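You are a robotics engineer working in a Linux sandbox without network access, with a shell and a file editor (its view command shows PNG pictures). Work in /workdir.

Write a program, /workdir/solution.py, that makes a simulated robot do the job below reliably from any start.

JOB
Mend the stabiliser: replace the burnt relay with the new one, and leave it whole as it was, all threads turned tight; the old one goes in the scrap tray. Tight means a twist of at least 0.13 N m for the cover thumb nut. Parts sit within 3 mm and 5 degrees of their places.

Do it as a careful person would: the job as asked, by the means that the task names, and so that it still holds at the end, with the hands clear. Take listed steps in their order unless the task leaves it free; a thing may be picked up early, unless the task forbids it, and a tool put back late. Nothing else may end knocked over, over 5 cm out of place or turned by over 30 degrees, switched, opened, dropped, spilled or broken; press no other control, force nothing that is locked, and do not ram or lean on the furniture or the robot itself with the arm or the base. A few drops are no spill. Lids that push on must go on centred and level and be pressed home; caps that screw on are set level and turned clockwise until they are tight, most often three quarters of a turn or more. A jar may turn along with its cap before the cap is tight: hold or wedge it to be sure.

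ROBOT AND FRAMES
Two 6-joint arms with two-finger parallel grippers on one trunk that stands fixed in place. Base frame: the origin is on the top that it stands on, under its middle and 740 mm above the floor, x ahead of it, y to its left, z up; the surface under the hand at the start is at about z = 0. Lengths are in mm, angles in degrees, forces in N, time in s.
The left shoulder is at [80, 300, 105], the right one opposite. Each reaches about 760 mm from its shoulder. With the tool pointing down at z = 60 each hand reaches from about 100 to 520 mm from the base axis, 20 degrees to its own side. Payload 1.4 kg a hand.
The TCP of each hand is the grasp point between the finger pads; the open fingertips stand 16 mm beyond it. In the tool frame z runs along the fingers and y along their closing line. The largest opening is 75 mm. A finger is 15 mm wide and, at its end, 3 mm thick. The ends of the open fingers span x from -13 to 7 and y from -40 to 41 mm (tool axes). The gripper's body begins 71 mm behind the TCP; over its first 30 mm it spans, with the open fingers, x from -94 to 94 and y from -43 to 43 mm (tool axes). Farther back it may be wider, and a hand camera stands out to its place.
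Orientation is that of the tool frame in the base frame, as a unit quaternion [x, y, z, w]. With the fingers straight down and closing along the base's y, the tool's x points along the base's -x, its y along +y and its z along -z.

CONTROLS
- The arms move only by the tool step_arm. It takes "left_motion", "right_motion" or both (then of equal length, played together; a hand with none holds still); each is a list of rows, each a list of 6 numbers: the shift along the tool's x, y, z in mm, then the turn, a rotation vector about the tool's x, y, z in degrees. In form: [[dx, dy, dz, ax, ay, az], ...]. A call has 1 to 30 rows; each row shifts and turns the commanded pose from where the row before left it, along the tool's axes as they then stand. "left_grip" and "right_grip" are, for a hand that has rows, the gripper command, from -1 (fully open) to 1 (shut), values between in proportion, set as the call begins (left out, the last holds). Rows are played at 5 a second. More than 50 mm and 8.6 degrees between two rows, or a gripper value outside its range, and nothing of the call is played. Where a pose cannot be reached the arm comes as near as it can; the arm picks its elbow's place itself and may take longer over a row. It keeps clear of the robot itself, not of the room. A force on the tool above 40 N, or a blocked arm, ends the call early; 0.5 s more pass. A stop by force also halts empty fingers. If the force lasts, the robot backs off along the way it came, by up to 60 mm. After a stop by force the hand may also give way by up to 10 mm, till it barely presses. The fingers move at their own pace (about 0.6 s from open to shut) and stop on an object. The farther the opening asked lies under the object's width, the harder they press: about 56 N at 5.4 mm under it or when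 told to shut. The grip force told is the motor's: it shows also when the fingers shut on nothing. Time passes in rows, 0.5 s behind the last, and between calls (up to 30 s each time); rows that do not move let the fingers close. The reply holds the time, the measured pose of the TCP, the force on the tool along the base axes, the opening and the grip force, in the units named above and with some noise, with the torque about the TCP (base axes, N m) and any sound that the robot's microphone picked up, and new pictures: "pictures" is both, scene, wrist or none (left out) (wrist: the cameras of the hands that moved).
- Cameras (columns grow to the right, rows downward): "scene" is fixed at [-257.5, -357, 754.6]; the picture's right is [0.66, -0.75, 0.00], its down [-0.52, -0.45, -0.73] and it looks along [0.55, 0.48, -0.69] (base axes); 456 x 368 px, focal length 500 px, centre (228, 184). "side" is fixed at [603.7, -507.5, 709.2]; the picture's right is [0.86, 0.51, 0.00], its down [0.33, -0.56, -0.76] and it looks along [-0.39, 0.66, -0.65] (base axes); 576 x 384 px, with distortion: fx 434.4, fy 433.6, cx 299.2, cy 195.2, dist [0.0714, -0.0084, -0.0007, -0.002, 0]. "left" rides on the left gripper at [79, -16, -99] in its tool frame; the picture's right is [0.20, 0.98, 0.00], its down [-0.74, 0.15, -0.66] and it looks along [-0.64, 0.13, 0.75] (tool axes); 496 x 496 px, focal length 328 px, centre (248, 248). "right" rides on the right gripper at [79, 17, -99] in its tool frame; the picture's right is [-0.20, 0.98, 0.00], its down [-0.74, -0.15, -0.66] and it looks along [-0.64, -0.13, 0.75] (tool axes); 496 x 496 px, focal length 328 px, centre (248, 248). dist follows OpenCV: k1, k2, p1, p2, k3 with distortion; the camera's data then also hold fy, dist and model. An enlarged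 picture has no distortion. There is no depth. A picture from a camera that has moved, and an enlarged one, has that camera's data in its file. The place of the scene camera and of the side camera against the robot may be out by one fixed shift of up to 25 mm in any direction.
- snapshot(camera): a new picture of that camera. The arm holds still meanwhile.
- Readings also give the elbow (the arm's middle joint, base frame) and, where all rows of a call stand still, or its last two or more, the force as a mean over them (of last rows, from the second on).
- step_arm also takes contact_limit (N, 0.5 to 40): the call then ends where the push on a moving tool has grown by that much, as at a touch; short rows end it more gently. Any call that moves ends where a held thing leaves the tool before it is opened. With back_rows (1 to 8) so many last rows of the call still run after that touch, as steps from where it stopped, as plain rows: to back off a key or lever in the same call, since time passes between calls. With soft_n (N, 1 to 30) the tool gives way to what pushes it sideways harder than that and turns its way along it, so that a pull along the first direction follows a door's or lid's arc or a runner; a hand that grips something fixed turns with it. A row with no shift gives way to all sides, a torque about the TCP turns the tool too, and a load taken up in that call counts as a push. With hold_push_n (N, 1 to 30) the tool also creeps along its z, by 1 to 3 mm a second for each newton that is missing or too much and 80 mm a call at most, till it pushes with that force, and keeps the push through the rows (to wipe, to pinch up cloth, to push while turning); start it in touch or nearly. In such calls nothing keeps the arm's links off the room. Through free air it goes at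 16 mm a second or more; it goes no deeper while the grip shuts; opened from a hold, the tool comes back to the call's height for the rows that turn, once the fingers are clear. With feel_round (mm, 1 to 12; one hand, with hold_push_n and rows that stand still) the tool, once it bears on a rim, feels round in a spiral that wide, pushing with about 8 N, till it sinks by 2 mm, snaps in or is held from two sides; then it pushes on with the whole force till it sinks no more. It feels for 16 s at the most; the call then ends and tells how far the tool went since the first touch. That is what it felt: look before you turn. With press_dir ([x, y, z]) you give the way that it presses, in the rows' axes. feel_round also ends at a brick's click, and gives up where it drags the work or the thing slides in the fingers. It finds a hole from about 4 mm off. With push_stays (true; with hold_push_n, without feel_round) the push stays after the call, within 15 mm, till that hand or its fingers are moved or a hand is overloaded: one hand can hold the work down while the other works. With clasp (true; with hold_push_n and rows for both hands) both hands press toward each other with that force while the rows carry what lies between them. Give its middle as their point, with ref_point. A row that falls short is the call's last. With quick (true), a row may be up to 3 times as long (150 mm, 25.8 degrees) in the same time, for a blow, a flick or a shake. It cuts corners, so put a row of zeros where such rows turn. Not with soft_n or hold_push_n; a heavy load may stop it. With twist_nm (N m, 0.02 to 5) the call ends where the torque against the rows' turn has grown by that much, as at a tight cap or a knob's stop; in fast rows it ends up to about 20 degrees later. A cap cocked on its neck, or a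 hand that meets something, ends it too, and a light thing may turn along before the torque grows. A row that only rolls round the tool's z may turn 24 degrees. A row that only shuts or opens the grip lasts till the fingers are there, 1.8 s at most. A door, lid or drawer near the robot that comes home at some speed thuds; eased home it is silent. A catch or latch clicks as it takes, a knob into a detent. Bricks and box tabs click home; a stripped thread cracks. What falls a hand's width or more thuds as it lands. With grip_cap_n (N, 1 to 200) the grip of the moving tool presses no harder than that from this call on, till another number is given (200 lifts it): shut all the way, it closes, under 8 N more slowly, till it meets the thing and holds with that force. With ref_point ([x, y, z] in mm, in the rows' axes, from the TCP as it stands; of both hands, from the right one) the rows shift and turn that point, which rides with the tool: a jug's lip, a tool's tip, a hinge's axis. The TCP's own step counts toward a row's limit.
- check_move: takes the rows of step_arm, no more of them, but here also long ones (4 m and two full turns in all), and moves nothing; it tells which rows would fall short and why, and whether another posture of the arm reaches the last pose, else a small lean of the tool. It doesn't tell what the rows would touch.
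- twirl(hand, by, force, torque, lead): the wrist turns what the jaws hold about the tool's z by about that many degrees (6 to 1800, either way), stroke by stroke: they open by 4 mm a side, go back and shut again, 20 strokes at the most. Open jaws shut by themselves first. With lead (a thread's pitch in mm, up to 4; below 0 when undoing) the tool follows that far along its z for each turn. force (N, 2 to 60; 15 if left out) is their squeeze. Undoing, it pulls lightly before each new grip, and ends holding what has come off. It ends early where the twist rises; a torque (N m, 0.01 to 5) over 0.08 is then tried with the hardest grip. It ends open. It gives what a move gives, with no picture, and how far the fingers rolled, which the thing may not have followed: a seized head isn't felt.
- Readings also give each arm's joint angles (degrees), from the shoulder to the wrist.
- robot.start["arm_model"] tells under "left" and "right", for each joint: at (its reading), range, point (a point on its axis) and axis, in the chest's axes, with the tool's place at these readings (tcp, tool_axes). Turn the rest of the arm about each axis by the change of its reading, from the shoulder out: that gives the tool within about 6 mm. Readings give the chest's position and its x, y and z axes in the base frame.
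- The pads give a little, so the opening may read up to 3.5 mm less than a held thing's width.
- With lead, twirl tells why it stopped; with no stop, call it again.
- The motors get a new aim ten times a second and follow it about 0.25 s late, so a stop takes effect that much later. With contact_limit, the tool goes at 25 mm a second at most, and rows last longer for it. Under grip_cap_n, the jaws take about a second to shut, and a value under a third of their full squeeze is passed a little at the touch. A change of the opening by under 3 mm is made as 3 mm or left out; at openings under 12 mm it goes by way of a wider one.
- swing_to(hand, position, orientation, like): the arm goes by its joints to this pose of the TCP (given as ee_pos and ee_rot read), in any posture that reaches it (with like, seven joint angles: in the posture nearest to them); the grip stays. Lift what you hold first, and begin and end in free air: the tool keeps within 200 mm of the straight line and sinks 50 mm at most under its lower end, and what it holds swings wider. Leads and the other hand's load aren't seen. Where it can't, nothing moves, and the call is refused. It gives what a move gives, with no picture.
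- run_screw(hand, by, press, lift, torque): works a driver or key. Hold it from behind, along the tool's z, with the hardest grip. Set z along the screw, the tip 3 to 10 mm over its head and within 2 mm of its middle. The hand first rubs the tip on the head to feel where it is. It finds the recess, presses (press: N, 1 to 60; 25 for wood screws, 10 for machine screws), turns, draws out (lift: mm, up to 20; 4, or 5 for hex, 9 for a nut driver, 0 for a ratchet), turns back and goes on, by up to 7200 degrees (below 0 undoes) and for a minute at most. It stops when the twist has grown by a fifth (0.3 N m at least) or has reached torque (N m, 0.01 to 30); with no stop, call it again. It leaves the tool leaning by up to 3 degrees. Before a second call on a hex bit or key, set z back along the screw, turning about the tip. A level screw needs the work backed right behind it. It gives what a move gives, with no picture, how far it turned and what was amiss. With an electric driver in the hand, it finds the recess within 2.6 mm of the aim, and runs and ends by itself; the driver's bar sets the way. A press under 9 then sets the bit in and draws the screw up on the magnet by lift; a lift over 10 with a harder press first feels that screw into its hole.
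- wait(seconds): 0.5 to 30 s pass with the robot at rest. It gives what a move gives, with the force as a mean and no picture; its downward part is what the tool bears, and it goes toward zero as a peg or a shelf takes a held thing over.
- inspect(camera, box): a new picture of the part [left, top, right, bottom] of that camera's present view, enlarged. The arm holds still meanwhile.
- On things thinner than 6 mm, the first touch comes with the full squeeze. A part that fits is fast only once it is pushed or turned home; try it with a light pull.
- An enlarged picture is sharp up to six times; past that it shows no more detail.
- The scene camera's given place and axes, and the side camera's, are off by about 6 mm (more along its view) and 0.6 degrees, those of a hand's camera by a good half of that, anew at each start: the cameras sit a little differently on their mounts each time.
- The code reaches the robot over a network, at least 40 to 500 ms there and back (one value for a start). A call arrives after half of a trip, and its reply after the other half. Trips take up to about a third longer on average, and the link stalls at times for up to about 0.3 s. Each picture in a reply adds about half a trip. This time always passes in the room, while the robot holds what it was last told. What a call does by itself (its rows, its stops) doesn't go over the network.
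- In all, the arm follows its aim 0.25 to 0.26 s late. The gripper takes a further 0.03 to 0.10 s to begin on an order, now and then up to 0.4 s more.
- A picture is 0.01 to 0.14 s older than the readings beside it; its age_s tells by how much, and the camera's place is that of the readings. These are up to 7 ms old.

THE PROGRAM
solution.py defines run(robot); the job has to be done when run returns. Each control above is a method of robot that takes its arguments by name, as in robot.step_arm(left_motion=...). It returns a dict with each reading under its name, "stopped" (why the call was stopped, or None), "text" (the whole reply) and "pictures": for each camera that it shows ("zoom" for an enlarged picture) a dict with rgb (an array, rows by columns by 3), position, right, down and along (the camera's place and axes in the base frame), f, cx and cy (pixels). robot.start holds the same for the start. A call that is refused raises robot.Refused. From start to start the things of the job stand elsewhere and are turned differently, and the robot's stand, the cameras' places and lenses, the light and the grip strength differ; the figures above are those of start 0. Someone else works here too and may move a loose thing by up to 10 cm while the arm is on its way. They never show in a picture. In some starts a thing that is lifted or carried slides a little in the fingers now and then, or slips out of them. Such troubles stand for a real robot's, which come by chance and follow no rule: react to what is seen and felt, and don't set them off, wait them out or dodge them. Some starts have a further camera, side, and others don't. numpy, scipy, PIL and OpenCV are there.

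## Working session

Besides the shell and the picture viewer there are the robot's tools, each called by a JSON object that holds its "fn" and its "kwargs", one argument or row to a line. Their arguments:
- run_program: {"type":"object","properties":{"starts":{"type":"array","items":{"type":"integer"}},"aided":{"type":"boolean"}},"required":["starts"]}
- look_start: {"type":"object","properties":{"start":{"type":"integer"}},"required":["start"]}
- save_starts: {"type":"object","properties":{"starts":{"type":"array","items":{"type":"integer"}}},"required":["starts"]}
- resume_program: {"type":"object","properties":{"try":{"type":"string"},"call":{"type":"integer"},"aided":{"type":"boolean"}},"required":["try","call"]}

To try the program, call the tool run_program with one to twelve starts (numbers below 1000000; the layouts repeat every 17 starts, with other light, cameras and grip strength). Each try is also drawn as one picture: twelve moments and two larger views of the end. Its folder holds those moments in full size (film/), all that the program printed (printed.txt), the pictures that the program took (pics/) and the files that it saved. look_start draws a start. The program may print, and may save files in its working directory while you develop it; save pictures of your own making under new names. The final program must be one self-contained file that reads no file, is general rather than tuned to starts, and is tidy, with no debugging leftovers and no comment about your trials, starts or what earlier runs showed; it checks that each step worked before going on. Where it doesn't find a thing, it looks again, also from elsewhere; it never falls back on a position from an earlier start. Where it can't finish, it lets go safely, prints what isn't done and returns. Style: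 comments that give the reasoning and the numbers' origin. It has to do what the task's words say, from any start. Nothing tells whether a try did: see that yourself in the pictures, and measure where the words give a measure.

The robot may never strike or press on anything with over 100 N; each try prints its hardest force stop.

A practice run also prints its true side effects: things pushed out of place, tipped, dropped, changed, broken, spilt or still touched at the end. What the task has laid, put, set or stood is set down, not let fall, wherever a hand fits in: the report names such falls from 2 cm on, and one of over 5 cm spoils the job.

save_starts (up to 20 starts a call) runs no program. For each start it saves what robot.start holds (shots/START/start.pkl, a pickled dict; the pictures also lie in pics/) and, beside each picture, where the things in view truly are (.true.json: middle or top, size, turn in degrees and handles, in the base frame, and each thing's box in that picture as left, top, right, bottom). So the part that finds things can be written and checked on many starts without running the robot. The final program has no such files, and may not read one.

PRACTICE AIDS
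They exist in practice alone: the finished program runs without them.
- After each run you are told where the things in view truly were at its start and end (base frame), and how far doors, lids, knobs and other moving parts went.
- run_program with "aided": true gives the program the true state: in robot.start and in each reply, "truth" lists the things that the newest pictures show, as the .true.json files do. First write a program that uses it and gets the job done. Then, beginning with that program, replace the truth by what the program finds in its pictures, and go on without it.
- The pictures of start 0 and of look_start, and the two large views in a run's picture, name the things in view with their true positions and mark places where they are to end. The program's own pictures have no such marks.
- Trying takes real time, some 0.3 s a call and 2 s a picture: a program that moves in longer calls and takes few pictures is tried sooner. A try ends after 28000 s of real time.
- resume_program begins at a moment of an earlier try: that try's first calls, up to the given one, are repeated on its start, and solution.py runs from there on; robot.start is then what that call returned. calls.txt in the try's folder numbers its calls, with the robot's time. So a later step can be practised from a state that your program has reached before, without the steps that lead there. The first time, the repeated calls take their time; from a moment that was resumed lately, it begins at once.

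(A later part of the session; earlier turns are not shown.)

```bash
cd /workdir && cat src/c_shapes.py src/d_chain.py src/e_room.py
```

```text
# ------------------------------------------------------------------ shapes
# Sizes were measured by fitting these outlines to many pictures. The stabiliser's frame lies on
# the table under its middle; x points from its front panel to its back, y along its length.

COVER_BOX = ((-60.9, -93, 45.6), (60.9, 93, 122))
HANDLE_BOX = ((-6.8, -40.5, 140), (6.8, 40.5, 152))
STUDS = (vector(-36, 72), vector(36, -72))
COVER_TOP, HOLE_RADIUS, STUD_TOP, NUT_HEIGHT, NUT_RADIUS = 122.0, 4.3, 133.0, 12.9, 11.2
NUT_BOXES = (((-10, -10, 0), (10, 10, NUT_HEIGHT)),)
CHASSIS_BOX = ((-64, -96, 6), (64, 96, 46))
CORE_BOX = ((-6.6, -6.7, 46), (22.6, 58.5, 103.4))
COIL_BOX = ((-24, 8, 54), (40, 44, 94))
SOCKET, SOCKET_RADIUS, SOCKET_TOP = vector(-12, -46), 17.0, 62.0
# A relay's frame lies in the underside of its square flange; z leads away from the pins, and the
# key faces -x. Pressed home, it is turned like the stabiliser.
SEAT = pose(SOCKET + 66 * EZ)
RELAY_MIDDLE, RELAY_TOP, PIN_TIP = 15.2, 48.4, -17.9
RELAY_BOXES = (((-17.5, -17.5, 0), (17.5, 17.5, RELAY_TOP)), ((-10, -10, PIN_TIP), (10, 10, 0)))
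# On a relay's top a white mark points to the key; the new one also has a white label there.
MARKS = {"burnt relay": [((-15.5, -2), (-8.5, 2))], "new relay": [((-15.5, -2), (-8.5, 2)), ((-5.2, -14), (11.8, 14))]}
# The holder has a round hole for the pins, so a relay stands in it on its boss, turned any way.
HOLDER_BOX, STAND = ((-30, -30, 0), (30, 30, 20)), shift(z=24)
# The leaflet stands like a tent. Its frame lies in the middle of its foot, with y up the printed
# face, which leans back by 20 degrees, and z out of it.
LEAFLET, LEAFLET_LEAN = (420.0, 282.0), spin(z=-90) @ spin(x=70)


def cover_shape(eye, nuts=()):
    """The cover, with these of its two nuts screwed down on it."""
    rows = [block(eye, *COVER_BOX, BLUE, 1, 0.4, step=5)]
    for i, stud in enumerate(STUDS):
        rows.append(ring(stud + (COVER_TOP + NUT_HEIGHT) * EZ, NUT_RADIUS, YELLOW) if i in nuts else
                    ring(stud + COVER_TOP * EZ, HOLE_RADIUS, DARK, 1, 12))
    handle = outline(eye, corners(*HANDLE_BOX, 2), np.negative(BLUE), 0.5, 5)
    return np.vstack([unhidden(np.vstack(rows), eye, HANDLE_BOX), handle])


def chassis_shape(eye):
    socket = drum(SOCKET, SOCKET_RADIUS, 46, SOCKET_TOP)
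    studs = [rod(eye, s, 3.9, 48, 118, YELLOW) for s in STUDS] + [rod(eye, s, 2.7, 124, 131, LIGHT, 1, 2) for s in STUDS]
    rows = np.vstack([outline(eye, corners(*CHASSIS_BOX, 2), ANY), outline(eye, socket, DARK, 1, 1.5), *studs])
    core = outline(eye, corners(*CORE_BOX, 1), DARK, 0.7)
    return unhidden(np.vstack([unhidden(rows, eye, CORE_BOX), core]), eye, COIL_BOX)


def relay_shape(eye, new=True):
    """The new relay has a clear amber case with a red coil in it, the burnt one a dark case.
    Flange, boss and spigot are all black, so their edges show only against other things."""
    flange_box, case_box = ((-17.4, -17.4, 0), (17.4, 17.4, 4.4)), ((-17.5, -17.5, 4.4), RELAY_BOXES[0][1])
    plug_boxes = ((-14.5, -8, -4), (14.5, 8, 0)), ((-8, -14.5, -4), (8, 14.5, 0)), RELAY_BOXES[1]
    case = outline(eye, corners(*RELAY_BOXES[0], 1.9), YELLOW if new else DARK, 1, 2)
    flange = outline(eye, corners(*flange_box, 0.6), DARK, 1, 2)
    boss = outline(eye, drum(0, 14.7, -3.9, 0), DARK, 1, 2)
    spigot = outline(eye, drum(0, 3.7, PIN_TIP, -4), DARK, 1, 1.2)
    rows = [unhidden(case[case[:, 2] > 6], eye, flange_box), unhidden(flange[flange[:, 2] >= 2], eye, case_box),
            apart(unhidden(flange[flange[:, 2] < 2], eye, case_box), eye, *plug_boxes),
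            apart(np.vstack([boss[boss[:, 2] < -0.3], spigot[spigot[:, 2] < -15]]), eye, flange_box, case_box)]
    if new:
        rows.append(unhidden(rod(eye, 4 * EX, 8.8, 10, 32, RED, 0.5, 2), eye, flange_box))
    if unit(eye - RELAY_TOP * EZ)[2] > 0.2:
        rows += [frame(*mark, RELAY_TOP, WHITE, 2.0) for mark in MARKS["new relay" if new else "burnt relay"]]
    return np.vstack(rows)


def burnt_shape(eye):
    return relay_shape(eye, False)


def holder_shape(eye):
    return np.vstack([outline(eye, corners(*HOLDER_BOX), RED, 1, 3), ring(20 * EZ, 11, DARK)])


def tray_shape(eye):
    return outline(eye, np.vstack([drum(vector(41 * x, 51 * y), 9, 0, 25) for x in (-1, 1) for y in (-1, 1)]), RED)


def nut_shape(eye):
    """A thumb nut, with the origin in the middle of its underside."""
    return np.vstack([outline(eye, drum(0, NUT_RADIUS, 4, NUT_HEIGHT), YELLOW, 1, 1.5),
                      ring(NUT_HEIGHT * EZ, 3.0, DARK, 0.7, 12)])


def leaflet_shape(eye):
    return frame((-LEAFLET[0] / 2, 0), (LEAFLET[0] / 2, LEAFLET[1]), 0, LIGHT, 8)


NUTS = ("first nut", "second nut")
SHAPES = {"chassis": chassis_shape, "cover": cover_shape, "first nut": nut_shape, "second nut": nut_shape,
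          "new relay": relay_shape, "burnt relay": burnt_shape, "holder": holder_shape, "tray": tray_shape}
# What the hands have to keep clear of.
BOXES = {
    "chassis": [((-67, -96, 0), (64, 96, 46)), CORE_BOX, COIL_BOX, (SOCKET + [-16, -16, 46], SOCKET + [16, 16, 62])]
    + [(stud + [-3.5, -3.5, 46], stud + [3.5, 3.5, STUD_TOP]) for stud in STUDS]
    + [(post + [-4, -4, 46], post + [4, 4, 73]) for post in vector(*grid((-54, 54), (-86, 86)))],
    "cover": [COVER_BOX, ((-7, -41, 122), (7, 41, 152))],
    "first nut": NUT_BOXES,
    "second nut": NUT_BOXES,
    "new relay": RELAY_BOXES,
    "burnt relay": RELAY_BOXES,
    "holder": [HOLDER_BOX],
    "tray": [((-50, -60, 0), (50, 60, 4)), ((-50, -60, 0), (-46, 60, 25)), ((46, -60, 0), (50, 60, 25)),
             ((-50, -60, 0), (50, -56, 25)), ((-50, 56, 0), (50, 60, 25))],
}
# Colours against the grey table: the logarithms of red over green, of blue over green and of the
# brightness, as their usual values and how far they scatter.
TINTS = {
    "chassis": ((0.05, -0.2, 0.6), (0.1, 0.12, 0.3)),
    "cover": ((-0.42, 0.27, -0.3), (0.17, 0.15, 0.5)),
    "first nut": ((0.24, -1.0, -0.3), (0.15, 0.35, 0.5)),
    "second nut": ((0.24, -1.0, -0.3), (0.15, 0.35, 0.5)),
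    "new relay": ((0.55, -0.55, -1.0), (0.33, 0.25, 0.5)),
    "burnt relay": ((0.2, -0.12, -1.0), (0.13, 0.12, 0.4)),
    "holder": ((0.6, 0.22, 0.25), (0.22, 0.13, 0.5)),
    "tray": ((1.4, -0.18, -0.5), (0.35, 0.15, 0.5)),
}


def middle(name, T):
    return carry(T, np.mean(BOXES[name][0], 0))


def size(name):
    """The radius of a ball around the thing's middle that holds it."""
    points = np.reshape(BOXES[name], (-1, 3))
    return norm(points - np.mean(BOXES[name][0], 0), axis=1).max()


def stances(name):
    """The poses that a thing may rest in on a level top, with its middle over the origin."""
    if "relay" in name:
        lying = spin(z=np.arange(0, 360, 30)) @ shift(z=17.5) @ spin(x=-90) @ shift(z=-RELAY_MIDDLE)
        return np.concatenate([lying, spin(z=[0, 30, 60]) @ shift(z=RELAY_TOP) @ spin(x=180)])
    alike = {"chassis": 360, "cover": 180, "tray": 180, "holder": 90}.get(name, 1)
    return spin(z=np.arange(-alike // 2, alike // 2, 22.5)) @ shift(z=-BOXES[name][0][0][2])


# The fingers' outlines as the left hand's camera sees them (the right hand is its mirror image):
# which finger, whether the edge is its back, and the two ends as x, way out from the pad, z.
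FINGER_EDGES = (
    (-1, True, (5.48, 2.75, 15.85), (5.47, 7.16, -8.82)),
    (-1, True, (5.77, 6.35, -8.81), (5.7, 24.55, -52.14)),
    (-1, False, (-4.68, -0.91, 15.08), (-57.56, 2.64, -39.87)),
    (1, True, (5.86, 3.3, 12.45), (5.84, 8.75, -17.3)),
    (1, True, (6.08, 9.79, -17.29), (5.66, 22.49, -46.64)),
    (1, False, (-5.57, -0.48, 15.27), (-51.94, 2.43, -35.44)),
    (1, False, (7.16, 0.16, 15.61), (-4.59, 0.13, 15.84)),
)
# Hulls that hide things from the camera: a finger (as above) and the rail that carries both.
FINGER_HULLS = (
    ((7.3, -1, 17.5), (-6, -1, 17.5), (7.3, 3.5, 17.5), (-6, 3.5, 17.5), (7.3, 9, -13), (7.3, -1, -13), (-31, 0, -13)),
    ((7.3, 8, -11), (7.3, -1, -11), (-29, 0, -11), (7.3, 28, -55), (7.3, 0, -55), (-73, 2, -55), (-73, 28, -55)),
)
RAIL_BOX = ((-90, -60, -74), (14, 60, -70))
# Balls (x, y, z, radius) that fill a finger, and the rest of the hand with its camera.
FINGER_BALLS = ((5, 1.5, 14, 2.5), (-3, 1.5, 14, 2.5), (4, 3, 0, 4), (-14, 3, 0, 4.5), (2, 5, -15, 7), (-24, 5, -15, 8),
                (-1, 8, -32, 11), (-20, 8, -32, 11), (-38, 8, -32, 12), (-6, 12, -54, 17), (-33, 12, -54, 17),
                (-58, 12, -54, 17), (-80, 12, -59, 17))
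HAND_BALLS = np.array([(x, y, -86, 24) for x in (-8, -44, -80) for y in (-40, 0, 40)]
                      + [(-44, 0, -125, 42), (84, -16, -106, 25), (50, -14, -116, 15), (15, -10, -126, 15)], float)


def finger_points(points, finger, opening, mirror):
    points = np.array(points, float)
    points[:, 1] = mirror * finger * (points[:, 1] + opening / 2)
    return points


def finger_shape(opening, mirror):
    rows = []
    for finger, back, a, b in FINGER_EDGES:
        a, b = finger_points([a, b], finger, opening, mirror)
        inward = mirror * finger * (-EY if back else EY)
        rows.append(line(a + 0.1 * (b - a), b - 0.1 * (b - a), inward, DARK, 1, 1.5 if b[2] > -20 else 3))
    return np.vstack(rows)


# -------------------------------------------------------------- kinematics

def tool_pose(p, yaw, tilt=0.0, roll=0.0):
    """Fingers down at p, tipped by tilt towards the heading yaw and rolled about themselves."""
    return pose(p) @ spin(z=yaw) @ spin(y=180 - np.asarray(tilt)) @ spin(z=roll)


class Chain:
    """An arm's geometry: a turret, three joints that pitch, one that swings the hand sideways and
    one that rolls it. The last two axes meet in the wrist, so the joints can be solved directly."""

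    def __init__(self, start, side):
        model = start["arm_model"][side]
        self.joints = [i for i, (low, high) in enumerate(model["range"]) if high > low]
        chest = pose(start["chest position"], np.array(start["chest axes"]).T)
        self.home = np.array(model["at"])[self.joints]
        self.low, self.high = np.array(model["range"])[self.joints].T
        self.points = points = carry(chest, np.array(model["point"])[self.joints])
        self.axes = axes = unit(np.array(model["axis"])[self.joints] @ chest[:3, :3].T)
        self.tool = chest @ pose(model["tcp"], turn(rotvec(np.array(model["tool_axes"]).T)))
        self.base = points[0] * [1, 1, 0]
        self.twists = np.zeros((6, 4, 4))
        self.twists[:, :3, :3] = np.cross(np.eye(3), axes[:, None])
        self.twists[:, :3, 3] = np.cross(points, axes)
        self.wrist = points[5] + axes[5] * ((points[4] - points[5]) @ axes[5])
        self.lengths = norm(np.diff([*points[1:4], self.wrist], axis=0), axis=1)
        self.signs = np.sign([axes[0, 2], 1, 1, 1, axes[4] @ np.cross(self.tool[:3, 2], axes[3]),
                              axes[5] @ self.tool[:3, 2]])
        self.offsets = self.home - self.signs * self.angles(self.tool)[0]

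    def links(self, q):
        """What the joint angles q do to each link, from where it is in the model's own posture."""
        a = np.radians(q - self.home)[..., None, None]
        steps = np.eye(4) + np.sin(a) * self.twists + (1 - np.cos(a)) * (self.twists @ self.twists)
        links = [steps[..., 0, :, :]]
        for j in range(1, 6):
            links.append(links[-1] @ steps[..., j, :, :])
        return links

    def forward(self, q):
        return self.links(q)[5] @ self.tool

    def angles(self, T):
        """The six angles of the posture with the elbow up, and by how many mm the arm is too short."""
        wrist, z = carry(T @ inv(self.tool), self.wrist), T[..., :3, 2]
        yaw = heading(wrist - self.base)
        out, across = bearing(yaw), bearing(yaw + 90)
        swing = np.arcsin(np.clip((z * across).sum(-1), -1, 1))
        pitch = np.arctan2((z * out).sum(-1), z[..., 2]) % (2 * np.pi)
        upper, fore, last = self.lengths
        r = norm((wrist - self.base)[..., :2], axis=-1) - last * np.sin(pitch)
        r = r - norm((self.points[1] - self.base)[:2])
        h = wrist[..., 2] - last * np.cos(pitch) - self.points[1, 2]
        span = np.hypot(r, h)
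        elbow = np.arccos(np.clip((span ** 2 - upper ** 2 - fore ** 2) / (2 * upper * fore), -1, 1))
        shoulder = np.arctan2(r, h) - np.arctan2(fore * np.sin(elbow), upper + fore * np.cos(elbow))
        roll = np.arctan2((T[..., :3, 0] * across).sum(-1), (T[..., :3, 1] * across).sum(-1))
        angles = np.degrees([shoulder, elbow, pitch - shoulder - elbow, swing, roll])
        return np.stack([yaw, *angles], -1), np.maximum(span - upper - fore, 0)

    def backward(self, T):
        angles, short = self.angles(T)
        return self.offsets + self.signs * angles, short

    def slack(self, q):
        """How many degrees the joint nearest to its end stop has left."""
        return np.minimum(q - self.low, self.high - q).min(-1)


# --------------------------------------------------------------- obstacles

class Stuck(Exception):
    """A step that can't be finished; the text tells what went wrong."""


class Lost(Stuck):
    """A thing isn't where it was thought to be."""

    def __init__(self, name, why):
        super().__init__(f"the {name} {why}")
        self.name = name


def beads(a, b, first, last, n):
    """n balls (x, y, z, radius) from a to b, their radius going from first to last."""
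    return np.linspace([*a, first], [*b, last], n)


def balls_of(boxes, wanted):
    """Balls of about that radius which together fill the boxes."""
    out = []
    for low, high in boxes:
        extent = np.subtract(high, low)
        radius = min(wanted, extent.min() / 2)
        axes = [np.linspace(a + radius, b - radius, int(np.ceil((b - a - 2 * radius) / (1.5 * wanted))) + 1)
                for a, b in zip(low, high)]
        centres = vector(*grid(*axes))
        out.append(np.c_[centres, np.full(len(centres), 1.25 * radius)])
    return np.vstack(out)


def carry_balls(T, balls):
    centres = carry(T, balls[:, :3])
    return np.concatenate([centres, np.broadcast_to(balls[:, 3:], centres.shape[:-1] + (1,))], -1)


def ball_gap(a, b):
    """The least gap between two sets of balls."""
    A, B = a[..., :3], b[..., :3]
    square = (A ** 2).sum(-1)[..., None] + (B ** 2).sum(-1)[..., None, :] - 2 * A @ np.swapaxes(B, -1, -2)
    return (np.sqrt(np.maximum(square, 0)) - a[..., 3:] - b[..., None, :, 3]).min((-1, -2))


class Room:
    """What stands on the table, by name: each thing is a pose and some boxes in its own axes.
    While small things may lie anywhere, the table counts as being as high as they are."""

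    def __init__(self):
        self.things, self.arms, self.table = {}, [], 0.0

    def __getitem__(self, name):
        return self.things[name][0]

    def __contains__(self, name):
        return name in self.things

    def put(self, name, T, boxes=None):
        self.things[name] = (T, np.array(BOXES[name] if boxes is None else boxes, float))

    def take(self, name):
        self.things.pop(name, None)

    def gap(self, balls, skip=()):
        """The least gap between the balls and any thing; below 0 where they meet."""
        gap = np.full(balls.shape[:-1], np.inf) if "table" in skip else balls[..., 2] - self.table
        for name, (T, boxes) in self.things.items():
            if name not in skip:
                X = carry(inv(T), balls[..., :3])
                for low, high in boxes:
                    x, y, z = (np.maximum(low[k] - X[..., k], X[..., k] - high[k]) for k in range(3))
                    outside = np.sqrt(np.maximum(x, 0) ** 2 + np.maximum(y, 0) ** 2 + np.maximum(z, 0) ** 2)
                    gap = np.minimum(gap, outside + np.minimum(np.maximum(np.maximum(x, y), z), 0))
        return (gap - balls[..., 3]).min(-1)

    def top(self, points):
        """The points, which lie on the table, raised to the top of whatever stands there."""
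        tops = points.copy()
        for name, (T, boxes) in self.things.items():
            if name in BOXES and T[2, 2] > 0.99:
                X = carry(inv(T), points)[..., :2]
                for low, high in boxes:
                    within = ((X > low[:2]) & (X < high[:2])).all(-1)
                    tops[within, 2] = np.maximum(tops[within, 2], T[2, 3] + high[2])
        return tops

    def in_sight(self, points, eye, skip=(), looker=None):
        """Which of the points show from eye past the things and the arms. What the looker's own
        hand hides is marked in its pictures."""
        clear = np.ones(len(points), bool)
        for name, (T, boxes) in self.things.items():
            if name not in skip:
                clear &= ~blocked(carry(inv(T), points), carry(inv(T), eye), boxes)
        for arm in self.arms:
            *links, hand, load = arm.bulk_now()
            balls = np.vstack([*links, load] + [hand] * (arm is not looker))
            along = unit(points - eye) @ (balls[:, :3] - eye).T
            met = ((balls[:, :3] - eye) ** 2).sum(1) - along ** 2 < balls[:, 3] ** 2
            clear &= ~(met & (along > 0) & (along < norm(points - eye, axis=1)[:, None])).any(1)
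        return clear
```

```bash
cd /workdir && cat src/f_arm.py
```

```text
# -------------------------------------------------------------------- arms

rng = np.random.default_rng(0)
# For each thing: the jaws' reading when they hold it, and their opening beside it.
GRIPS = {"cover": (13.8, 38), "first nut": (19.7, 38), "second nut": (19.7, 38),
         "new relay": (34.3, 50), "burnt relay": (34.3, 50)}


class Arm(Chain):
    """One arm. self.T is where its fingers truly are: the reading, corrected for the joints' zero
    errors, which calibrate() finds from pictures, and for their sag."""

    def __init__(self, robot, side, room, start):
        super().__init__(start, side)
        self.robot, self.side, self.room = robot, side, room
        room.arms.append(self)
        self.mirror = 1 if side == "left" else -1
        self.set_errors(np.zeros(11))
        self.doubt = (8.0, 2.5)
        self.sounds = []
        self.empty()
        self.note(start)
        self.whole = start["pictures"][side]
        self.mount = self.given_mount = inv(self.read) @ View(self.whole).T
        shoulder, elbow, knuckle = self.points[1:4]
        # The forearm sets out from 60 mm above the elbow; the motor of joint 5 juts out in front.
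        knee = elbow + 60 * turn(-76.2 * self.axes[2]) @ unit(knuckle - elbow)
        motor = self.wrist + 55 * unit(np.cross(self.wrist - knuckle, self.axes[3]))
        self.bulk = ((1, beads(shoulder + 0.3 * (elbow - shoulder), elbow, 38, 44, 5)),
                     (2, beads(knee, knuckle, 42, 38, 6)), (3, beads(self.wrist, motor, 40, 38, 2)))

    def empty(self):
        self.held, self.grasp, self.load = None, None, np.zeros((0, 4))

    # -- kinematics

    def sag(self, q):
        """The gears yield to the hand's weight: degrees for each 100 mm of its lever on a joint."""
        links = np.stack(self.links(q), -3)
        hand = carry(links[..., 5:, :, :] @ self.tool, (-44, 0, -110))
        points, axes = (np.einsum("...jab,jb->...ja", links[..., :3, :3], v) for v in (self.points, self.axes))
        return np.cross(axes, hand - points - place(links))[..., 2] * [0, -0.18, 0, -0.44, -0.77, 0] / 100

    def set_errors(self, errors):
        """Six zero errors, then a shift and a tilt of the whole arm. The readings have been made to
        agree with the fingers' place in the start posture, and with their pitch under its sag."""
        self.errors, self.zero = errors, errors[:6]
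        home = self.forward(self.home + self.zero + self.sag(self.home))
        self.stand = pose(place(self.tool)) @ screw(np.r_[errors[6:], 0] - [0, 0, 0, 0, 0.83, 0]) @ pose(-place(home))

    def true_pose(self, q):
        return self.stand @ self.forward(q + self.zero + self.sag(q))

    def solve(self, T):
        """The joint readings that put the fingers at T, and how many degrees the joints have left
        there: below 0 where T is out of reach."""
        q, short = self.backward(inv(self.stand) @ T)
        q = q - self.zero - self.sag(q - self.zero)
        return q, np.where(short > 0, -short, self.slack(q))

    def nearest(self, T):
        """Like solve, but where joint 4 would pass its stop the hand leans outward instead."""
        for _ in range(6):
            q = self.solve(T)[0]
            lean = np.maximum(q[..., 3] - (self.high[3] - 1.5), 0)
            if lean.max() < 0.05:
                break
            T = pose(place(T), turn(-0.75 * lean[..., None] * bearing(self.signs[0] * q[..., 0] + 90)) @ T[..., :3, :3])
        return np.clip(q, self.low + 1, self.high - 1)

    def facing(self, p, tilt=0.0, roll=0.0):
        """The pose at p with the fingers tipped away from this arm's base."""
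        return tool_pose(p, heading(p - self.base), tilt, roll)

    # -- clearance

    def hand(self, opening):
        fingers = [finger_points(FINGER_BALLS, finger, opening, self.mirror) for finger in (-1, 1)]
        return np.vstack(fingers + [HAND_BALLS * [1, self.mirror, 1, 1]])

    def balls(self, q, opening=None):
        """Upper arm, forearm, wrist, hand and load; with an opening, the hand is taken to be empty."""
        links = [self.stand @ link for link in self.links(q + self.zero + self.sag(q))]
        front = (self.hand(self.opening), self.load) if opening is None else (self.hand(opening), self.load[:0])
        return [carry_balls(links[j], balls) for j, balls in self.bulk] + [
            carry_balls(links[5] @ self.tool, balls) for balls in front]

    def bulk_now(self):
        return self.balls(self.q)

    def gap(self, q, opening=None, skip=()):
        """How near the arm and its load come to the things, to the other arm and to the arm itself.
        The links' shapes are known only roughly, so they count as 12 mm nearer."""
        upper, fore, wrist, hand, load = self.balls(q, opening)
        front = np.concatenate([hand, load], -2)
        links = np.minimum(self.room.gap(np.concatenate([fore, wrist], -2), skip),
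                           self.room.gap(upper, (*skip, self.side)))
        gap = np.minimum(np.minimum(self.room.gap(front, skip), ball_gap(front, upper)), links - 12)
        for other in self.room.arms:
            if other is not self and "arms" not in skip:
                mine = np.concatenate([upper, fore, wrist, front], -2)
                gap = np.minimum(gap, ball_gap(mine, np.vstack(other.bulk_now())) - 10)
        return gap

    def cost(self, T, opening, skip=()):
        """What speaks against working at the poses T and coming down to them from 40 mm above:
        infinite where that can't be done, else the larger the nearer to end stops and things."""
        q, slack = self.solve(T)
        cost, ok = np.full(slack.shape, np.inf), slack > 6
        if ok.any():
            gap = self.gap(q[ok], opening, (*skip, "arms"))
            cost[ok] = np.where(gap > 1.0, 6 / slack[ok] + 2 / np.maximum(gap, 1.0), np.inf)
        ok = np.isfinite(cost)
        if ok.any():
            above = shift(z=40) @ T[ok]
            q = self.nearest(above)
            fine = norm(place(self.true_pose(q)) - place(above), axis=-1) < 3
            cost[ok] += np.where(fine & (self.gap(q, opening, (*skip, "arms")) > 1.0), 0, np.inf)
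        return cost

    def route(self, goal, margin=14.0):
        """Postures that lead to the goal. If the direct way isn't free, the hand first draws up
        and in and comes down at the end, by the least that gives the margin."""
        ends = np.array([self.q, goal])
        spare = np.minimum(self.gap(ends) - 1.5, margin)

        def free(a, b, first, last):
            # Beside an obstacle the margin starts at what is there and grows with the distance.
            n = int(np.clip(abs(b - a).max() / 2.5, 4, 50))
            way = np.linspace(a, b, n + 1)
            run = np.cumsum(norm(np.diff(place(self.forward(way)), axis=0, prepend=place(self.forward(way[:1]))), axis=-1), 0)
            need = np.minimum(np.minimum(first + 0.15 * run, last + 0.15 * (run[-1] - run)), margin)
            return (self.gap(way) >= need).all(0)

        if free(*ends, *spare):
            return ends[1:]
        for reach in (0.4, 1.0, 1.0, 2.0, 2.0):
            vias = []
            for q, at_end in zip(ends, spare):
                T = self.true_pose(q)
                yaw = self.signs[0] * q[0]
                step = vector(*rng.uniform([-110, -40, -10], [40, 40, 170], (60, 3)).T) * reach
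                via = self.nearest(shift(*(step @ turn(yaw * EZ).T).T) @ T)
                via[:, 0] = np.clip(via[:, 0] + rng.normal(0, 12 * reach, 60) * (np.arange(60) % 2), self.low[0], self.high[0])
                if reach > 1:
                    via[::2, 3:] += (ends[:, 3:].mean(0) - q[3:]) * rng.uniform(0, 2, (30, 3))
                via = via[(self.gap(via) > margin) & (self.slack(via) > 0)]
                vias.append(via[free(np.broadcast_to(q, via.shape), via, at_end, margin)] if len(via) else via)
            ways = [np.array([self.q, a, b, goal]) for a in vias[0] for b in vias[1]]
            ways.sort(key=lambda way: norm(np.diff(way, axis=0) * [1, 1, 1, 0.6, 0.6, 0.3], axis=1).sum())
            for way in ways[:10] + ways[10::max(1, len(ways) // 25)]:
                if free(way[1], way[2], margin, margin):
                    return way[1:]
        raise Stuck(f"the {self.side} arm found no free way")

    # -- readings

    def note(self, reply):
        key = self.side + "_"
        self.read = pose(reply[key + "ee_pos"], Rotation.from_quat(reply[key + "ee_rot"]).as_matrix())
        self.q = np.array(reply[key + "joint angles"])[self.joints]
        self.force, self.torque = np.array(reply[key + "force"]), np.array(reply[key + "wrist_torque"])
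        self.opening, self.squeeze = reply[key + "opening"], reply[key + "grasp_force"]

    def error(self):
        return self.true_pose(self.q) @ inv(self.forward(self.q))

    @property
    def T(self):
        return self.error() @ self.read

    # -- pictures

    def view_of(self, picture):
        view = View(picture)
        view.camera, view.q, view.read = self, self.q, view.T @ inv(self.given_mount)
        view.tool = self.error() @ view.read
        view.T = view.tool @ self.mount
        hulls = [finger_points(hull, finger, self.opening, self.mirror) for finger in (-1, 1) for hull in FINGER_HULLS]
        for hull in hulls + [corners(*RAIL_BOX)]:
            view.hide(carry(view.tool, hull))
        return view

    def look(self, at=None, radius=30.0):
        """A picture from the hand's camera; with at, an enlarged one of the ball around it."""
        if at is None:
            return self.view_of(self.robot.snapshot(camera=self.side)["pictures"][self.side])
        box = zoom_box(self.whole, carry(inv(self.T @ self.mount), at), radius)
        return self.view_of(self.robot.inspect(camera=self.side, box=box)["pictures"]["zoom"])

    def viewpoints(self, target, distance, elevation=(35, 85), azimuth=(-180, 180), aim=(0, -0.35), skip=()):
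        """Free postures with the target in plain sight, nearest first. aim is where it shows, in
        focal lengths from the picture's middle: the fingers fill much of the lower half."""
        far, up, around, roll = rng.uniform(*np.array([distance, elevation, azimuth, (-180, 180)]).T, (6000, 4)).T
        ray = unit([*aim, 1])
        straighten = pose(R=turn(unit(np.cross(ray, EZ)) * between(ray, EZ)))
        cameras = tool_pose(target, around + 180, 90 - up, roll) @ shift(z=-far) @ straighten
        q, slack = self.solve(cameras @ inv(self.mount))
        order = np.argsort(norm((q - self.q) * [1, 1, 1, 1, 1, 0.6], axis=1))
        order = order[slack[order] > 3][:400]
        q, sight = q[order], np.linspace(target, place(cameras[order]), 25, axis=1)[:, 2:]
        sight = np.concatenate([sight, np.full(sight.shape[:-1] + (1,), 2.0)], -1)
        good = (self.gap(q) > 20) & (self.room.gap(sight, (*skip, "table")) > 0)
        for other in self.room.arms:
            if other is not self and "arms" not in skip:
                good &= ball_gap(sight, np.vstack(other.bulk_now())) > 0
        return q[good]

    def find_mount(self):
        """The camera sits up to 10 mm off its given place; the fingers' outlines tell how far."""
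        view = self.look()
        view.hidden[:] = 0
        fit = fit_edges([view], lambda eye: finger_shape(self.opening, self.mirror), view.tool,
                        [4, 4, 4, 0.35, 0.35, 0.35])
        if fit.quality > 0.7:
            self.mount = inv(fit.T) @ view.T
        return fit.quality > 0.7

    # -- motion

    def play(self, rows, grip=None, **options):
        options[self.side + "_motion"] = np.round(rows, 3).tolist()
        if grip is not None:
            options[self.side + "_grip"] = float(np.clip(1 - grip / 37.5, -1, 1))
        reply = self.robot.step_arm(**options)
        for arm in self.room.arms:
            arm.note(reply)
        self.sounds.append(reply.get("heard") or "")
        if self.held and self.opening < GRIPS[self.held][0] - 5:
            name, T = self.held, self.T @ inv(self.grasp)
            self.empty()
            self.room.put(name, T)
            raise Lost(name, "slipped out of the fingers")
        return reply["stopped"]

    def rest(self, rows=2, grip=None, **options):
        return self.play(np.zeros((rows, 6)), grip, **options)

    def trace(self, postures, start=None, **options):
        """Plays the steps between these joint readings; tells why it stopped, if it did."""
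        poses = self.forward(np.asarray(postures))
        poses = poses if start is None else np.concatenate([start[None], poses])
        rows = unscrew(inv(poses[:-1]) @ poses[1:])
        # A row may shift by 50 mm and turn by 8.6 degrees; a longer one is played in parts.
        parts = 1 + (norm(rows.reshape(-1, 2, 3), axis=2) // [49, 8.5]).max(1).astype(int)
        rows = np.repeat(rows / parts[:, None], parts, 0)
        for i in range(0, len(rows), 30):
            stopped = self.play(rows[i:i + 30], **options)
            if stopped:
                return stopped
        return None

    def follow(self, postures, **options):
        """Like trace, but from the reading, which makes up for what the hand lags. The commanded
        pose is turned against the reading by up to 2 degrees, or 5 mm in 150 mm; so a longer way
        is cut into legs."""
        way = np.vstack([place(self.read), place(self.forward(np.asarray(postures)))])
        legs = min(len(postures), 1 + int(norm(np.diff(way, axis=0), axis=1).sum() // 150))
        for leg in np.array_split(postures, legs):
            stopped = self.trace(leg, self.read, **options)
            if stopped:
                return stopped
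        return None

    def straight(self, T, mm=20.0, degrees=6.0):
        """Joint readings along the straight way to T."""
        start = self.T
        way, twist = place(T) - place(start), rotvec(inv(start) @ T)
        n = int(np.ceil(max(norm(way) / mm, norm(twist) / degrees, 1e-3)))
        k = np.arange(1, n + 1)[:, None] / n
        return self.nearest(pose(place(start) + k * way, start[:3, :3] @ turn(k * twist)))

    def move(self, T, tol=1.5, tries=4, mm=20.0, degrees=6.0, **options):
        """Goes straight to T. The joints' friction leaves the hand a few mm short, so the rest is
        sent again until the readings are within tol (mm, and half as many degrees)."""
        for _ in range(tries):
            postures = self.straight(T, mm, degrees)
            stopped = self.follow(postures, **options)
            if stopped:
                return stopped
            miss = unscrew(inv(self.read) @ self.forward(postures[-1]))
            if norm(miss[:3]) < tol and norm(miss[3:]) < max(tol / 2, 0.6):
                break
        return None

    def rolled(self):
        return self.angles(self.T)[0][5]

    def roll(self, to, grip, **options):
        """Gives the jaws time to do as told, and then rolls the hand about its own axis, which
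        a row may do by 24 degrees."""
        by = to - self.rolled()
        n = int(abs(by) // 23) + 1
        return self.play([np.zeros(6)] * 2 + [np.r_[np.zeros(5), by / n]] * n, grip, **options)

    def lean(self, way, twist=(0, 0, 0)):
        """Puts the commanded pose further on (base axes) while the hand is held up by something.
        The hand then bears on it like a spring of about 0.5 N/mm and 0.07 N m a degree."""
        row = (np.array([way, twist], float) @ self.read[:3, :3]).ravel() / 2
        return self.play([row, row, np.zeros(6), np.zeros(6)])

    def bear(self, force, T):
        """One step towards bearing down with that force. The soft wrist would tip over under it,
        so the step also steers back to the pose T sideways and in its turn."""
        way = (place(T) - place(self.T)) * [0.5, 0.5, 0] - EZ * np.clip(1.4 * (force - self.force[2]), -20, 7)
        return self.lean(way, np.clip(0.8 * rotvec(T @ inv(self.T)), -2, 2))

    def ease(self):
        """Takes a push or pull off, as far as it can be told from friction and a load's weight."""
        T = self.T
        for _ in range(10):
            if not -12 < self.force[2] < 5:
                self.bear(0, T)

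    def lower(self, T, until, force, touch=0.0):
        """Sinks towards the pose T and returns the height above it at which the hand ends: under
        until, or where it has come to bear with that force. Steps of 3 mm, always downward, keep
        the joints sliding, so that the hand also steers sideways to within half a millimetre.
        The force is judged by the way that the hand falls behind, which friction doesn't falsify;
        higher than touch, the hand may still be crossing the dead band of its joints."""
        lead, height = 0.0, self.T[2, 3] - T[2, 3]
        while height > until and lead < (2 * force if height < touch + 4 else 30):
            self.follow(self.straight(shift(z=height - 3) @ T))
            sunk, height = height - self.T[2, 3] + T[2, 3], self.T[2, 3] - T[2, 3]
            lead = 0.0 if sunk > 2 else lead + 3 - max(sunk, 0)
        return height

    def go(self, goal, pace=1.0, grip=None):
        """Goes to the joint readings goal through free air, and comes to rest there."""
        if grip is not None and abs(grip - self.opening) > 3:
            self.rest(1, grip)
        postures = [self.q]
        for q in self.route(goal):
            way = self.forward(np.linspace(postures[-1], q, 20))
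            run = norm(unscrew(inv(way[:-1]) @ way[1:]).reshape(-1, 2, 3), axis=2).sum(0)
            n = int(np.ceil(max(run[0] / 32, run[1] / 6.5, abs(q - postures[-1]).max() / 6, 1) / pace))
            postures += list(np.linspace(postures[-1], q, n + 1)[1:])
        stopped = self.follow(postures[1:] + [goal] * 2)
        if stopped:
            raise Stuck(f"the {self.side} arm was stopped on its way: {stopped}")


class Camera:
    """A fixed camera; error is the correction of its given place."""

    def __init__(self, robot, name):
        self.robot, self.name, self.whole = robot, name, robot.start["pictures"][name]
        self.error, self.doubt = np.eye(4), (14.0, 0.6)

    def look(self, at=None, radius=None):
        if at is None:
            view = View(self.robot.snapshot(camera=self.name)["pictures"][self.name])
        else:
            box = zoom_box(self.whole, carry(inv(self.error @ View(self.whole).T), at), radius)
            view = View(self.robot.inspect(camera=self.name, box=box)["pictures"]["zoom"])
        view.T, view.camera = self.error @ view.T, self
        return view


def zoom_box(picture, Xc, radius):
    """The box around a ball at Xc (camera axes), kept inside the picture and under 6 times."""
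    h, w = picture["rgb"].shape[:2]
    half = np.clip(picture["f"] * radius / max(Xc[2], 1), min(h, w) / 12, min(h, w) / 2)
    u, v = Xc[:2] / max(Xc[2], 1) * picture["f"] + [picture["cx"], picture["cy"]]
    u, v = np.clip(u, half, w - half), np.clip(v, half, h - half)
    return [int(u - half), int(v - half), int(u + half), int(v + half)]


def seen_from(view, T, mm, degrees, own=(0, 0, 0, 0, 0, 0)):
    """The uncertainty of a thing's pose T: that of the camera that shows it, and its own, which is
    given along and about the base's axes."""
    A, B = np.eye(6), np.kron(np.eye(2), T[:3, :3].T)
    A[:3, 3:] = np.cross(carry(inv(T), place(view.T)), np.eye(3)).T * np.pi / 180
    return A @ np.diag(np.repeat([mm, degrees], 3) ** 2.0) @ A.T + B @ np.diag(np.square(own, dtype=float)) @ B.T


def calibrate(sights, guess):
    """Finds the arms' errors and the stabiliser's pose on the table from sights of it: (arm, view,
    fit). Returns that pose and, for each sight, how many standard deviations it is off."""
    arms = list(dict.fromkeys(arm for arm, _, _ in sights))
    # Play in the gears leaves about 0.4 mm and 0.12 degrees that no fixed error explains.
    weights = np.array([inv(np.linalg.cholesky(fit.cov + seen_from(view, fit.T, 0.4, 0.12))) for _, view, fit in sights])
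    seen = np.array([inv(fit.T) @ view.T @ inv(view.read @ arm.mount) @ arm.forward(view.q) for arm, view, fit in sights])
    owner, q = np.array([arms.index(arm) for arm, _, _ in sights]), np.array([view.q for _, view, _ in sights])

    def located(x):
        return guess @ screw(np.r_[x[0], x[1], 0, 0, 0, x[2]])

    def misses(x):
        tools = np.zeros(seen.shape)
        for k, arm in enumerate(arms):
            arm.set_errors(x[3 + 11 * k:14 + 11 * k])
            tools[owner == k] = arm.true_pose(q[owner == k])
        return np.einsum("nab,nb->na", weights, unscrew(seen @ inv(tools) @ located(x)))

    # The errors' usual sizes: half a degree at the big joints, 1 to 3 degrees at the wrist.
    spread = np.r_[30, 30, 10, np.tile([0.5, 0.5, 0.5, 2, 1.5, 2.5, 1.2, 1.2, 1.2, 0.25, 0.4], len(arms))]
    x = least_squares(lambda x: np.r_[misses(x).ravel(), x / spread],
                      np.r_[0, 0, 0, np.concatenate([arm.errors for arm in arms])], loss="soft_l1", f_scale=2).x
    return located(x), np.sqrt((misses(x) ** 2).mean(1))
```

```bash
cd /workdir && cat src/g_eyes.py
```

```text
# ----------------------------------------------------------- finding things

def settled(name, old, new):
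    """The resting pose old, slid and turned on its level top as near to the pose new as it gets."""
    before, after = middle(name, old), middle(name, new)
    return shift(*after[:2]) @ spin(z=rotvec(new @ inv(old))[2]) @ shift(*-before[:2]) @ old


class Eyes:
    """Keeps track of where everything is. places holds where the parts belong in the stabiliser's
    frame, and fitted names those that are there."""

    def __init__(self, robot):
        self.room = Room()
        self.arms = [Arm(robot, side, self.room, robot.start) for side in ("left", "right")]
        self.cameras = [Camera(robot, name) for name in ("scene", "side") if name in robot.start["pictures"]]
        self.places = {"cover": np.eye(4), "burnt relay": SEAT}
        self.places.update({nut: pose(stud + COVER_TOP * EZ) for nut, stud in zip(NUTS, STUDS)})
        self.fitted, self.surveyed = set(self.places), False
        for arm in self.arms:
            self.room.put(arm.side, pose(arm.base), [((-38, -38, 0), (45, 38, 135)), ((-36, -100, 0), (36, 100, 3))])
        # The robot's mast leans back from a round foot on the origin.
        self.room.put("foot", np.eye(4), [((-47, -25, 0), (47, 25, 50)), ((-25, -47, 0), (25, 47, 50)),
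                                          ((-38, -38, 0), (38, 38, 50)), ((-34, -34, 0), (34, 34, 120))])
        self.room.put("mast", shift(z=90) @ spin(y=-23), [((-24, -24, 0), (24, 24, 600))])

    def other(self, arm):
        return self.arms[arm is self.arms[0]]

    def park(self, arm, yaw=18.0):
        goal = arm.solve(arm.facing(arm.base + 190 * bearing(arm.mirror * yaw) + 230 * EZ, 22))[0]
        if abs(goal - arm.q).max() > 5:
            arm.go(goal)

    def home(self, name):
        return self.room["chassis"] @ self.places[name]

    def put(self, name, T):
        """Notes a thing's place. The stabiliser takes its parts with it."""
        if name == "cover" and name in self.fitted:
            name, T = "chassis", T @ inv(self.places[name])
        self.room.put(name, T)
        if name == "chassis":
            for part in self.fitted:
                self.room.put(part, self.home(part))

    def outside(self):
        """What shows of the stabiliser."""
        return "cover" if "cover" in self.fitted else "chassis"

    # -- fitting shapes

    def fit(self, view, name, T, own):
        """Fits a thing that is expected at T; own says how far off it may be, in base axes."""
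        nuts = [i for i, nut in enumerate(NUTS) if nut in self.fitted]
        skip = ("chassis", *self.fitted) if name in self.fitted and "relay" not in name else (name,)
        skip = {*skip} - {"cover"} | {name}

        def shape(eye):
            edges = cover_shape(eye, nuts) if name == "cover" else SHAPES[name](eye)
            return edges[self.room.in_sight(carry(T, edges[:, :3]), place(view.T), skip, view.camera)]

        return fit_edges([view], shape, T, seen_from(view, T, *view.camera.doubt, own))

    def close_up(self, camera, name, T, mm):
        """A picture of the thing. Enlarged to under 0.2 mm a pixel, it would show the knurls and
        bevels that the shapes leave out."""
        return camera.look(middle(name, T), max(50, size(name) + 3 * mm + camera.doubt[0]))

    def confirm(self, camera, name, mm=3.0, degrees=3.0):
        """Corrects the place of a thing at rest, and returns its pose as this camera sees it."""
        guess = self.room[name]
        fit = self.fit(self.close_up(camera, name, guess, mm), name, guess, [mm, mm, 0.3, 0.3, 0.3, degrees])
        if fit.merit > 0.45:
            self.put(name, settled(name, guess, fit.T))
            return fit.T
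        if fit.count < 30:
            return guess
        raise Lost(name, "doesn't show in its place")

    def visit(self, target, distance, elevation=(45, 85), azimuth=(-180, 180), skip=(), first=None):
        """Takes an empty hand to where it sees the target, the nearer one if it can, and returns it."""
        for arm in sorted(self.arms, key=lambda arm: (arm is not first, norm(target - arm.base))):
            postures = arm.viewpoints(target, distance, elevation, azimuth, skip=(*skip, "arms"))
            if len(postures) and not arm.held:
                if not self.other(arm).held:
                    self.park(self.other(arm))
                arm.go(postures[0], grip=75)
                return arm
        return None

    def study(self, name, first=None, azimuth=(-180, 180)):
        """Has a close look at a thing, and returns the camera that it was had with."""
        target, distance = middle(name, self.room[name]) + 15 * EZ, np.array([130, 220]) + size(name) / 2
        skip = ("chassis", *self.fitted) if name == self.outside() else (name,)
        camera = self.visit(target, distance, azimuth=azimuth, skip=skip, first=first) or self.cameras[0]
        self.confirm(camera, name, 5, 5)
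        return camera

    def read_key(self, name, first=None):
        """A relay's outline is the same whichever way its key faces. Only the white marks on its
        top tell, which are bluer than amber, brown or black."""
        x, y = grid(np.arange(-15.5, 16), np.arange(-15.5, 16))
        white = np.any([(x > low[0]) & (y > low[1]) & (x < high[0]) & (y < high[1]) for low, high in MARKS[name]], 0)
        for azimuth in (-180, 180), (-180, 0), (0, 180):
            camera = self.study(name, first, azimuth)
            view, guesses = self.close_up(camera, name, self.room[name], 0), self.room[name] @ spin(z=[0, 90, 180, 270])
            uv = view.project(carry(guesses, vector(x, y, RELAY_TOP)))
            match = np.array([np.corrcoef(blue, white)[0, 1] for blue in view.colour(uv)[..., 2]])
            if view.shows(uv).all() and match.max() > np.sort(match)[-2] + 0.15:
                self.put(name, guesses[match.argmax()])
                return
        raise Stuck(f"the key of the {name} can't be made out")

    # -- searching

    def likely_spots(self, view, name):
        """Places where a thing of this colour could rest, the likeliest first."""
        for other in (*NUTS, "new relay", "burnt relay"):
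            if other in self.room:
                view.hide(carry(self.room[other], corners(*BOXES[other][0])))
        x, y = np.meshgrid(np.arange(-60, 640, 4.0), np.arange(-640, 641, 4.0), indexing="ij")
        tops = self.room.top(vector(x, y).reshape(-1, 3))
        if name == "cover" and name in self.fitted:
            tops[:, 2] = COVER_BOX[0][2]
        points = tops + middle(name, stances(name)[0]) * (1.5 if name in ("cover", "chassis") else 1)
        uv = view.project(points)
        shown = view.shows(uv)
        shown[shown] = self.room.in_sight(points[shown], place(view.T), looker=view.camera)
        if shown.sum() < 100:
            return np.zeros((0, 3))
        colour = np.log(view.colour(uv.reshape(x.shape + (2,))).reshape(-1, 3) + 12)
        red, green, blue = (colour - np.median(colour[shown], 0)).T
        usual, scatter = TINTS[name]
        off = (vector(red - green, blue - green, (red + green + blue) / 3) - usual) / scatter
        like = ndimage.gaussian_filter((shown * np.exp(-0.5 * (off ** 2).sum(1))).reshape(x.shape), size(name) / 12)
        peak = ((like == ndimage.maximum_filter(like, int(size(name) / 2))) & (like > 0.06)).ravel()
        return tops[peak][np.argsort(-like.ravel()[peak])][:3]

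    def identify(self, camera, name, spot):
        """The best fit of a thing in any of its stances around the spot, and that stance."""
        guesses = pose(spot) @ stances(name)
        if name == "new relay" and "holder" in self.room and norm(spot - place(self.room["holder"])) < 50:
            guesses = np.concatenate([guesses, self.room["holder"] @ STAND @ spin(z=[0, 30, 60])])
        mm = 4 + size(name) / 7
        view = self.close_up(camera, name, guesses[0], mm)
        fits = [self.fit(view, name, T, [mm, mm, 0.5, 0.5, 0.5, 9]) for T in guesses]
        k = np.argmax([fit.merit for fit in fits])
        guess = settled(name, guesses[k], fits[k].T)
        return self.fit(view, name, guess, [3, 3, 0.5, 0.5, 0.5, 3]), guess

    def lookouts(self, near=None):
        """The fixed cameras, then the hands: around the place near, and then over the whole table.
        Until the tall things have been found, the hands only turn inward where they are parked."""
        yield from self.cameras
        if not self.surveyed:
            for arm in self.arms:
                self.park(arm, -30)
                yield arm
                self.park(arm)
            return
        targets = vector(*grid((330, 100), (230, 0, -230, 450, -450)))
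        sides = [(-180, 180)] * len(targets)
        if near is not None:
            targets = [near * [1, 1, 0]] * 3 + sorted(targets, key=lambda p: norm(p - near))
            sides = [(-180, -60), (60, 180), (-60, 60)] + sides
        for target, side in zip(targets, sides):
            arm = self.visit(self.room.top(target[None])[0] + 20 * EZ, (240, 380), (55, 88), side)
            if arm:
                yield arm

    def find(self, name):
        """Searches for a thing, from more and more places."""
        parts = ["chassis", *self.fitted] if name == self.outside() else [name]
        known = {part: self.room.things[part] for part in parts if part in self.room}
        for camera in self.lookouts(place(known[name][0]) if name in known else None):
            # Where the thing was must not hide it; but the arms still keep clear of that place.
            for part in known:
                self.room.take(part)
            for spot in self.likely_spots(camera.look(), name):
                fit, guess = self.identify(camera, name, spot)
                if fit.merit > 0.58:
                    T = settled(name, guess, fit.T)
                    if name == "cover" and name in known and T[:3, 0] @ known[name][0][:3, 0] < 0:
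                        T = T @ spin(z=180)
                    self.put(name, T)
                    return
            self.room.things.update(known)
        raise Stuck(f"the {name} can't be found")

    def find_leaflet(self, views):
        """Tries every place from which the leaflet would face the robot for light paper inside its
        border and darker things outside. 22 mm to either side allow for the cameras' errors."""
        x, y, yaw = grid(np.arange(240, 640, 14), np.arange(-420, 421, 14), np.arange(-48, 49, 6))
        poses = shift(x, y) @ spin(z=yaw) @ LEAFLET_LEAN
        border, score = leaflet_shape(None)[::5], np.zeros(len(poses))
        for view in views:
            light = np.log(ndimage.grey_closing(view.rgb.mean(2), 9) + 12)
            sides = []
            for way in (22, -22):
                uv = view.project(carry(poses, border[:, :3] + way * border[:, 6:9]))
                u, v = np.clip(uv, 0, [view.w - 1, view.h - 1]).astype(int).transpose(2, 0, 1)
                sides.append(np.where(view.shows(uv), light[v, u], np.nan))
            front = carry(inv(poses), place(view.T))[:, 2] > 0
            score += front * np.nansum(np.clip((sides[0] - sides[1] - 0.1) / 0.4, -1, 1), 1)
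        return poses[score.argmax()]

    def put_leaflet(self, T, margin):
        """Both of its sides, which meet at the top."""
        width, height = LEAFLET
        board = [((-width / 2 - margin, 0, -30), (width / 2 + margin, height + margin, margin))]
        top = pose(carry(T, height * EY))
        self.room.put("leaflet", T, board)
        self.room.put("leaflet's back", top @ spin(z=180) @ inv(top) @ T, board)

    # -- getting to know the room

    def calibrate_arms(self):
        """Shows each hand's camera the closed stabiliser from seven very different postures."""
        sights = []
        for arm in self.arms:
            visited, good, arm.doubt = [], 0, (8.0, 2.5)
            while good < 7:
                if len(visited) - good > 3:
                    raise Lost("cover", "doesn't show in its place")
                S = self.room["chassis"]
                postures = arm.viewpoints(place(S) + 110 * EZ, (170, 270) if good else (230, 330), (30, 88),
                                          skip=("chassis", *self.fitted))
                if not len(postures):
                    raise Stuck(f"the {arm.side} hand gets no sight of the stabiliser")
                if visited:
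                    novelty = norm((postures[:, None] - visited) * [1, 1, 1, 1, 1, 0.6], axis=2).min(1)
                    postures = postures[np.argsort(-novelty)[len(postures) // 8:]]
                arm.go(postures[0])
                visited.append(arm.q)
                view, mm = arm.look(), 1 if sights else 15
                fit = self.fit(view, "cover", S, [mm, mm, 0, 0, 0, 1 if sights else 3])
                if fit.merit > 0.6:
                    sights.append((arm, view, fit))
                    S, misses = calibrate(sights, S)
                    self.put("chassis", S)
                    arm.doubt, good = (4.0, 1.0), good + 1
            arm.doubt = (1.0, 0.25)
            self.park(arm)
        if np.median(misses) > 1.5:
            raise Lost("cover", "moved while it was being measured")

    def survey(self):
        """Finds the tall things roughly, and then sets all cameras right by the stabiliser."""
        # No loose thing is higher than a lying relay.
        self.room.table = 35.0
        for arm in self.arms:
            for height in (150, 120, 180):
                arm.move(arm.facing(arm.base + [200, arm.mirror * 60, height]), tries=1)
                if arm.find_mount():
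                    break
            self.park(arm)
        self.find("cover")
        leaflet = self.find_leaflet([camera.look() for camera in self.lookouts()])
        self.put_leaflet(leaflet, 35)
        self.calibrate_arms()
        S = self.room["chassis"]
        for camera in self.cameras:
            fit = self.fit(self.close_up(camera, "cover", S, 5), "cover", S, np.zeros(6))
            if fit.merit > 0.6:
                camera.error, camera.doubt = S @ inv(fit.T) @ camera.error, (2.0, 0.2)
        views = [camera.look() for camera in self.lookouts()]
        fit = fit_edges(views, leaflet_shape, leaflet, seen_from(views[0], leaflet, 1, 0.1, [15, 15, 0, 0, 0, 4]))
        if fit.merit > 0.3:
            self.put_leaflet(fit.T, 6)
        self.surveyed = True

    def find_parts(self):
        for name in ("holder", "tray", "new relay"):
            if name not in self.room:
                self.find(name)
        self.room.table = 0.0
```

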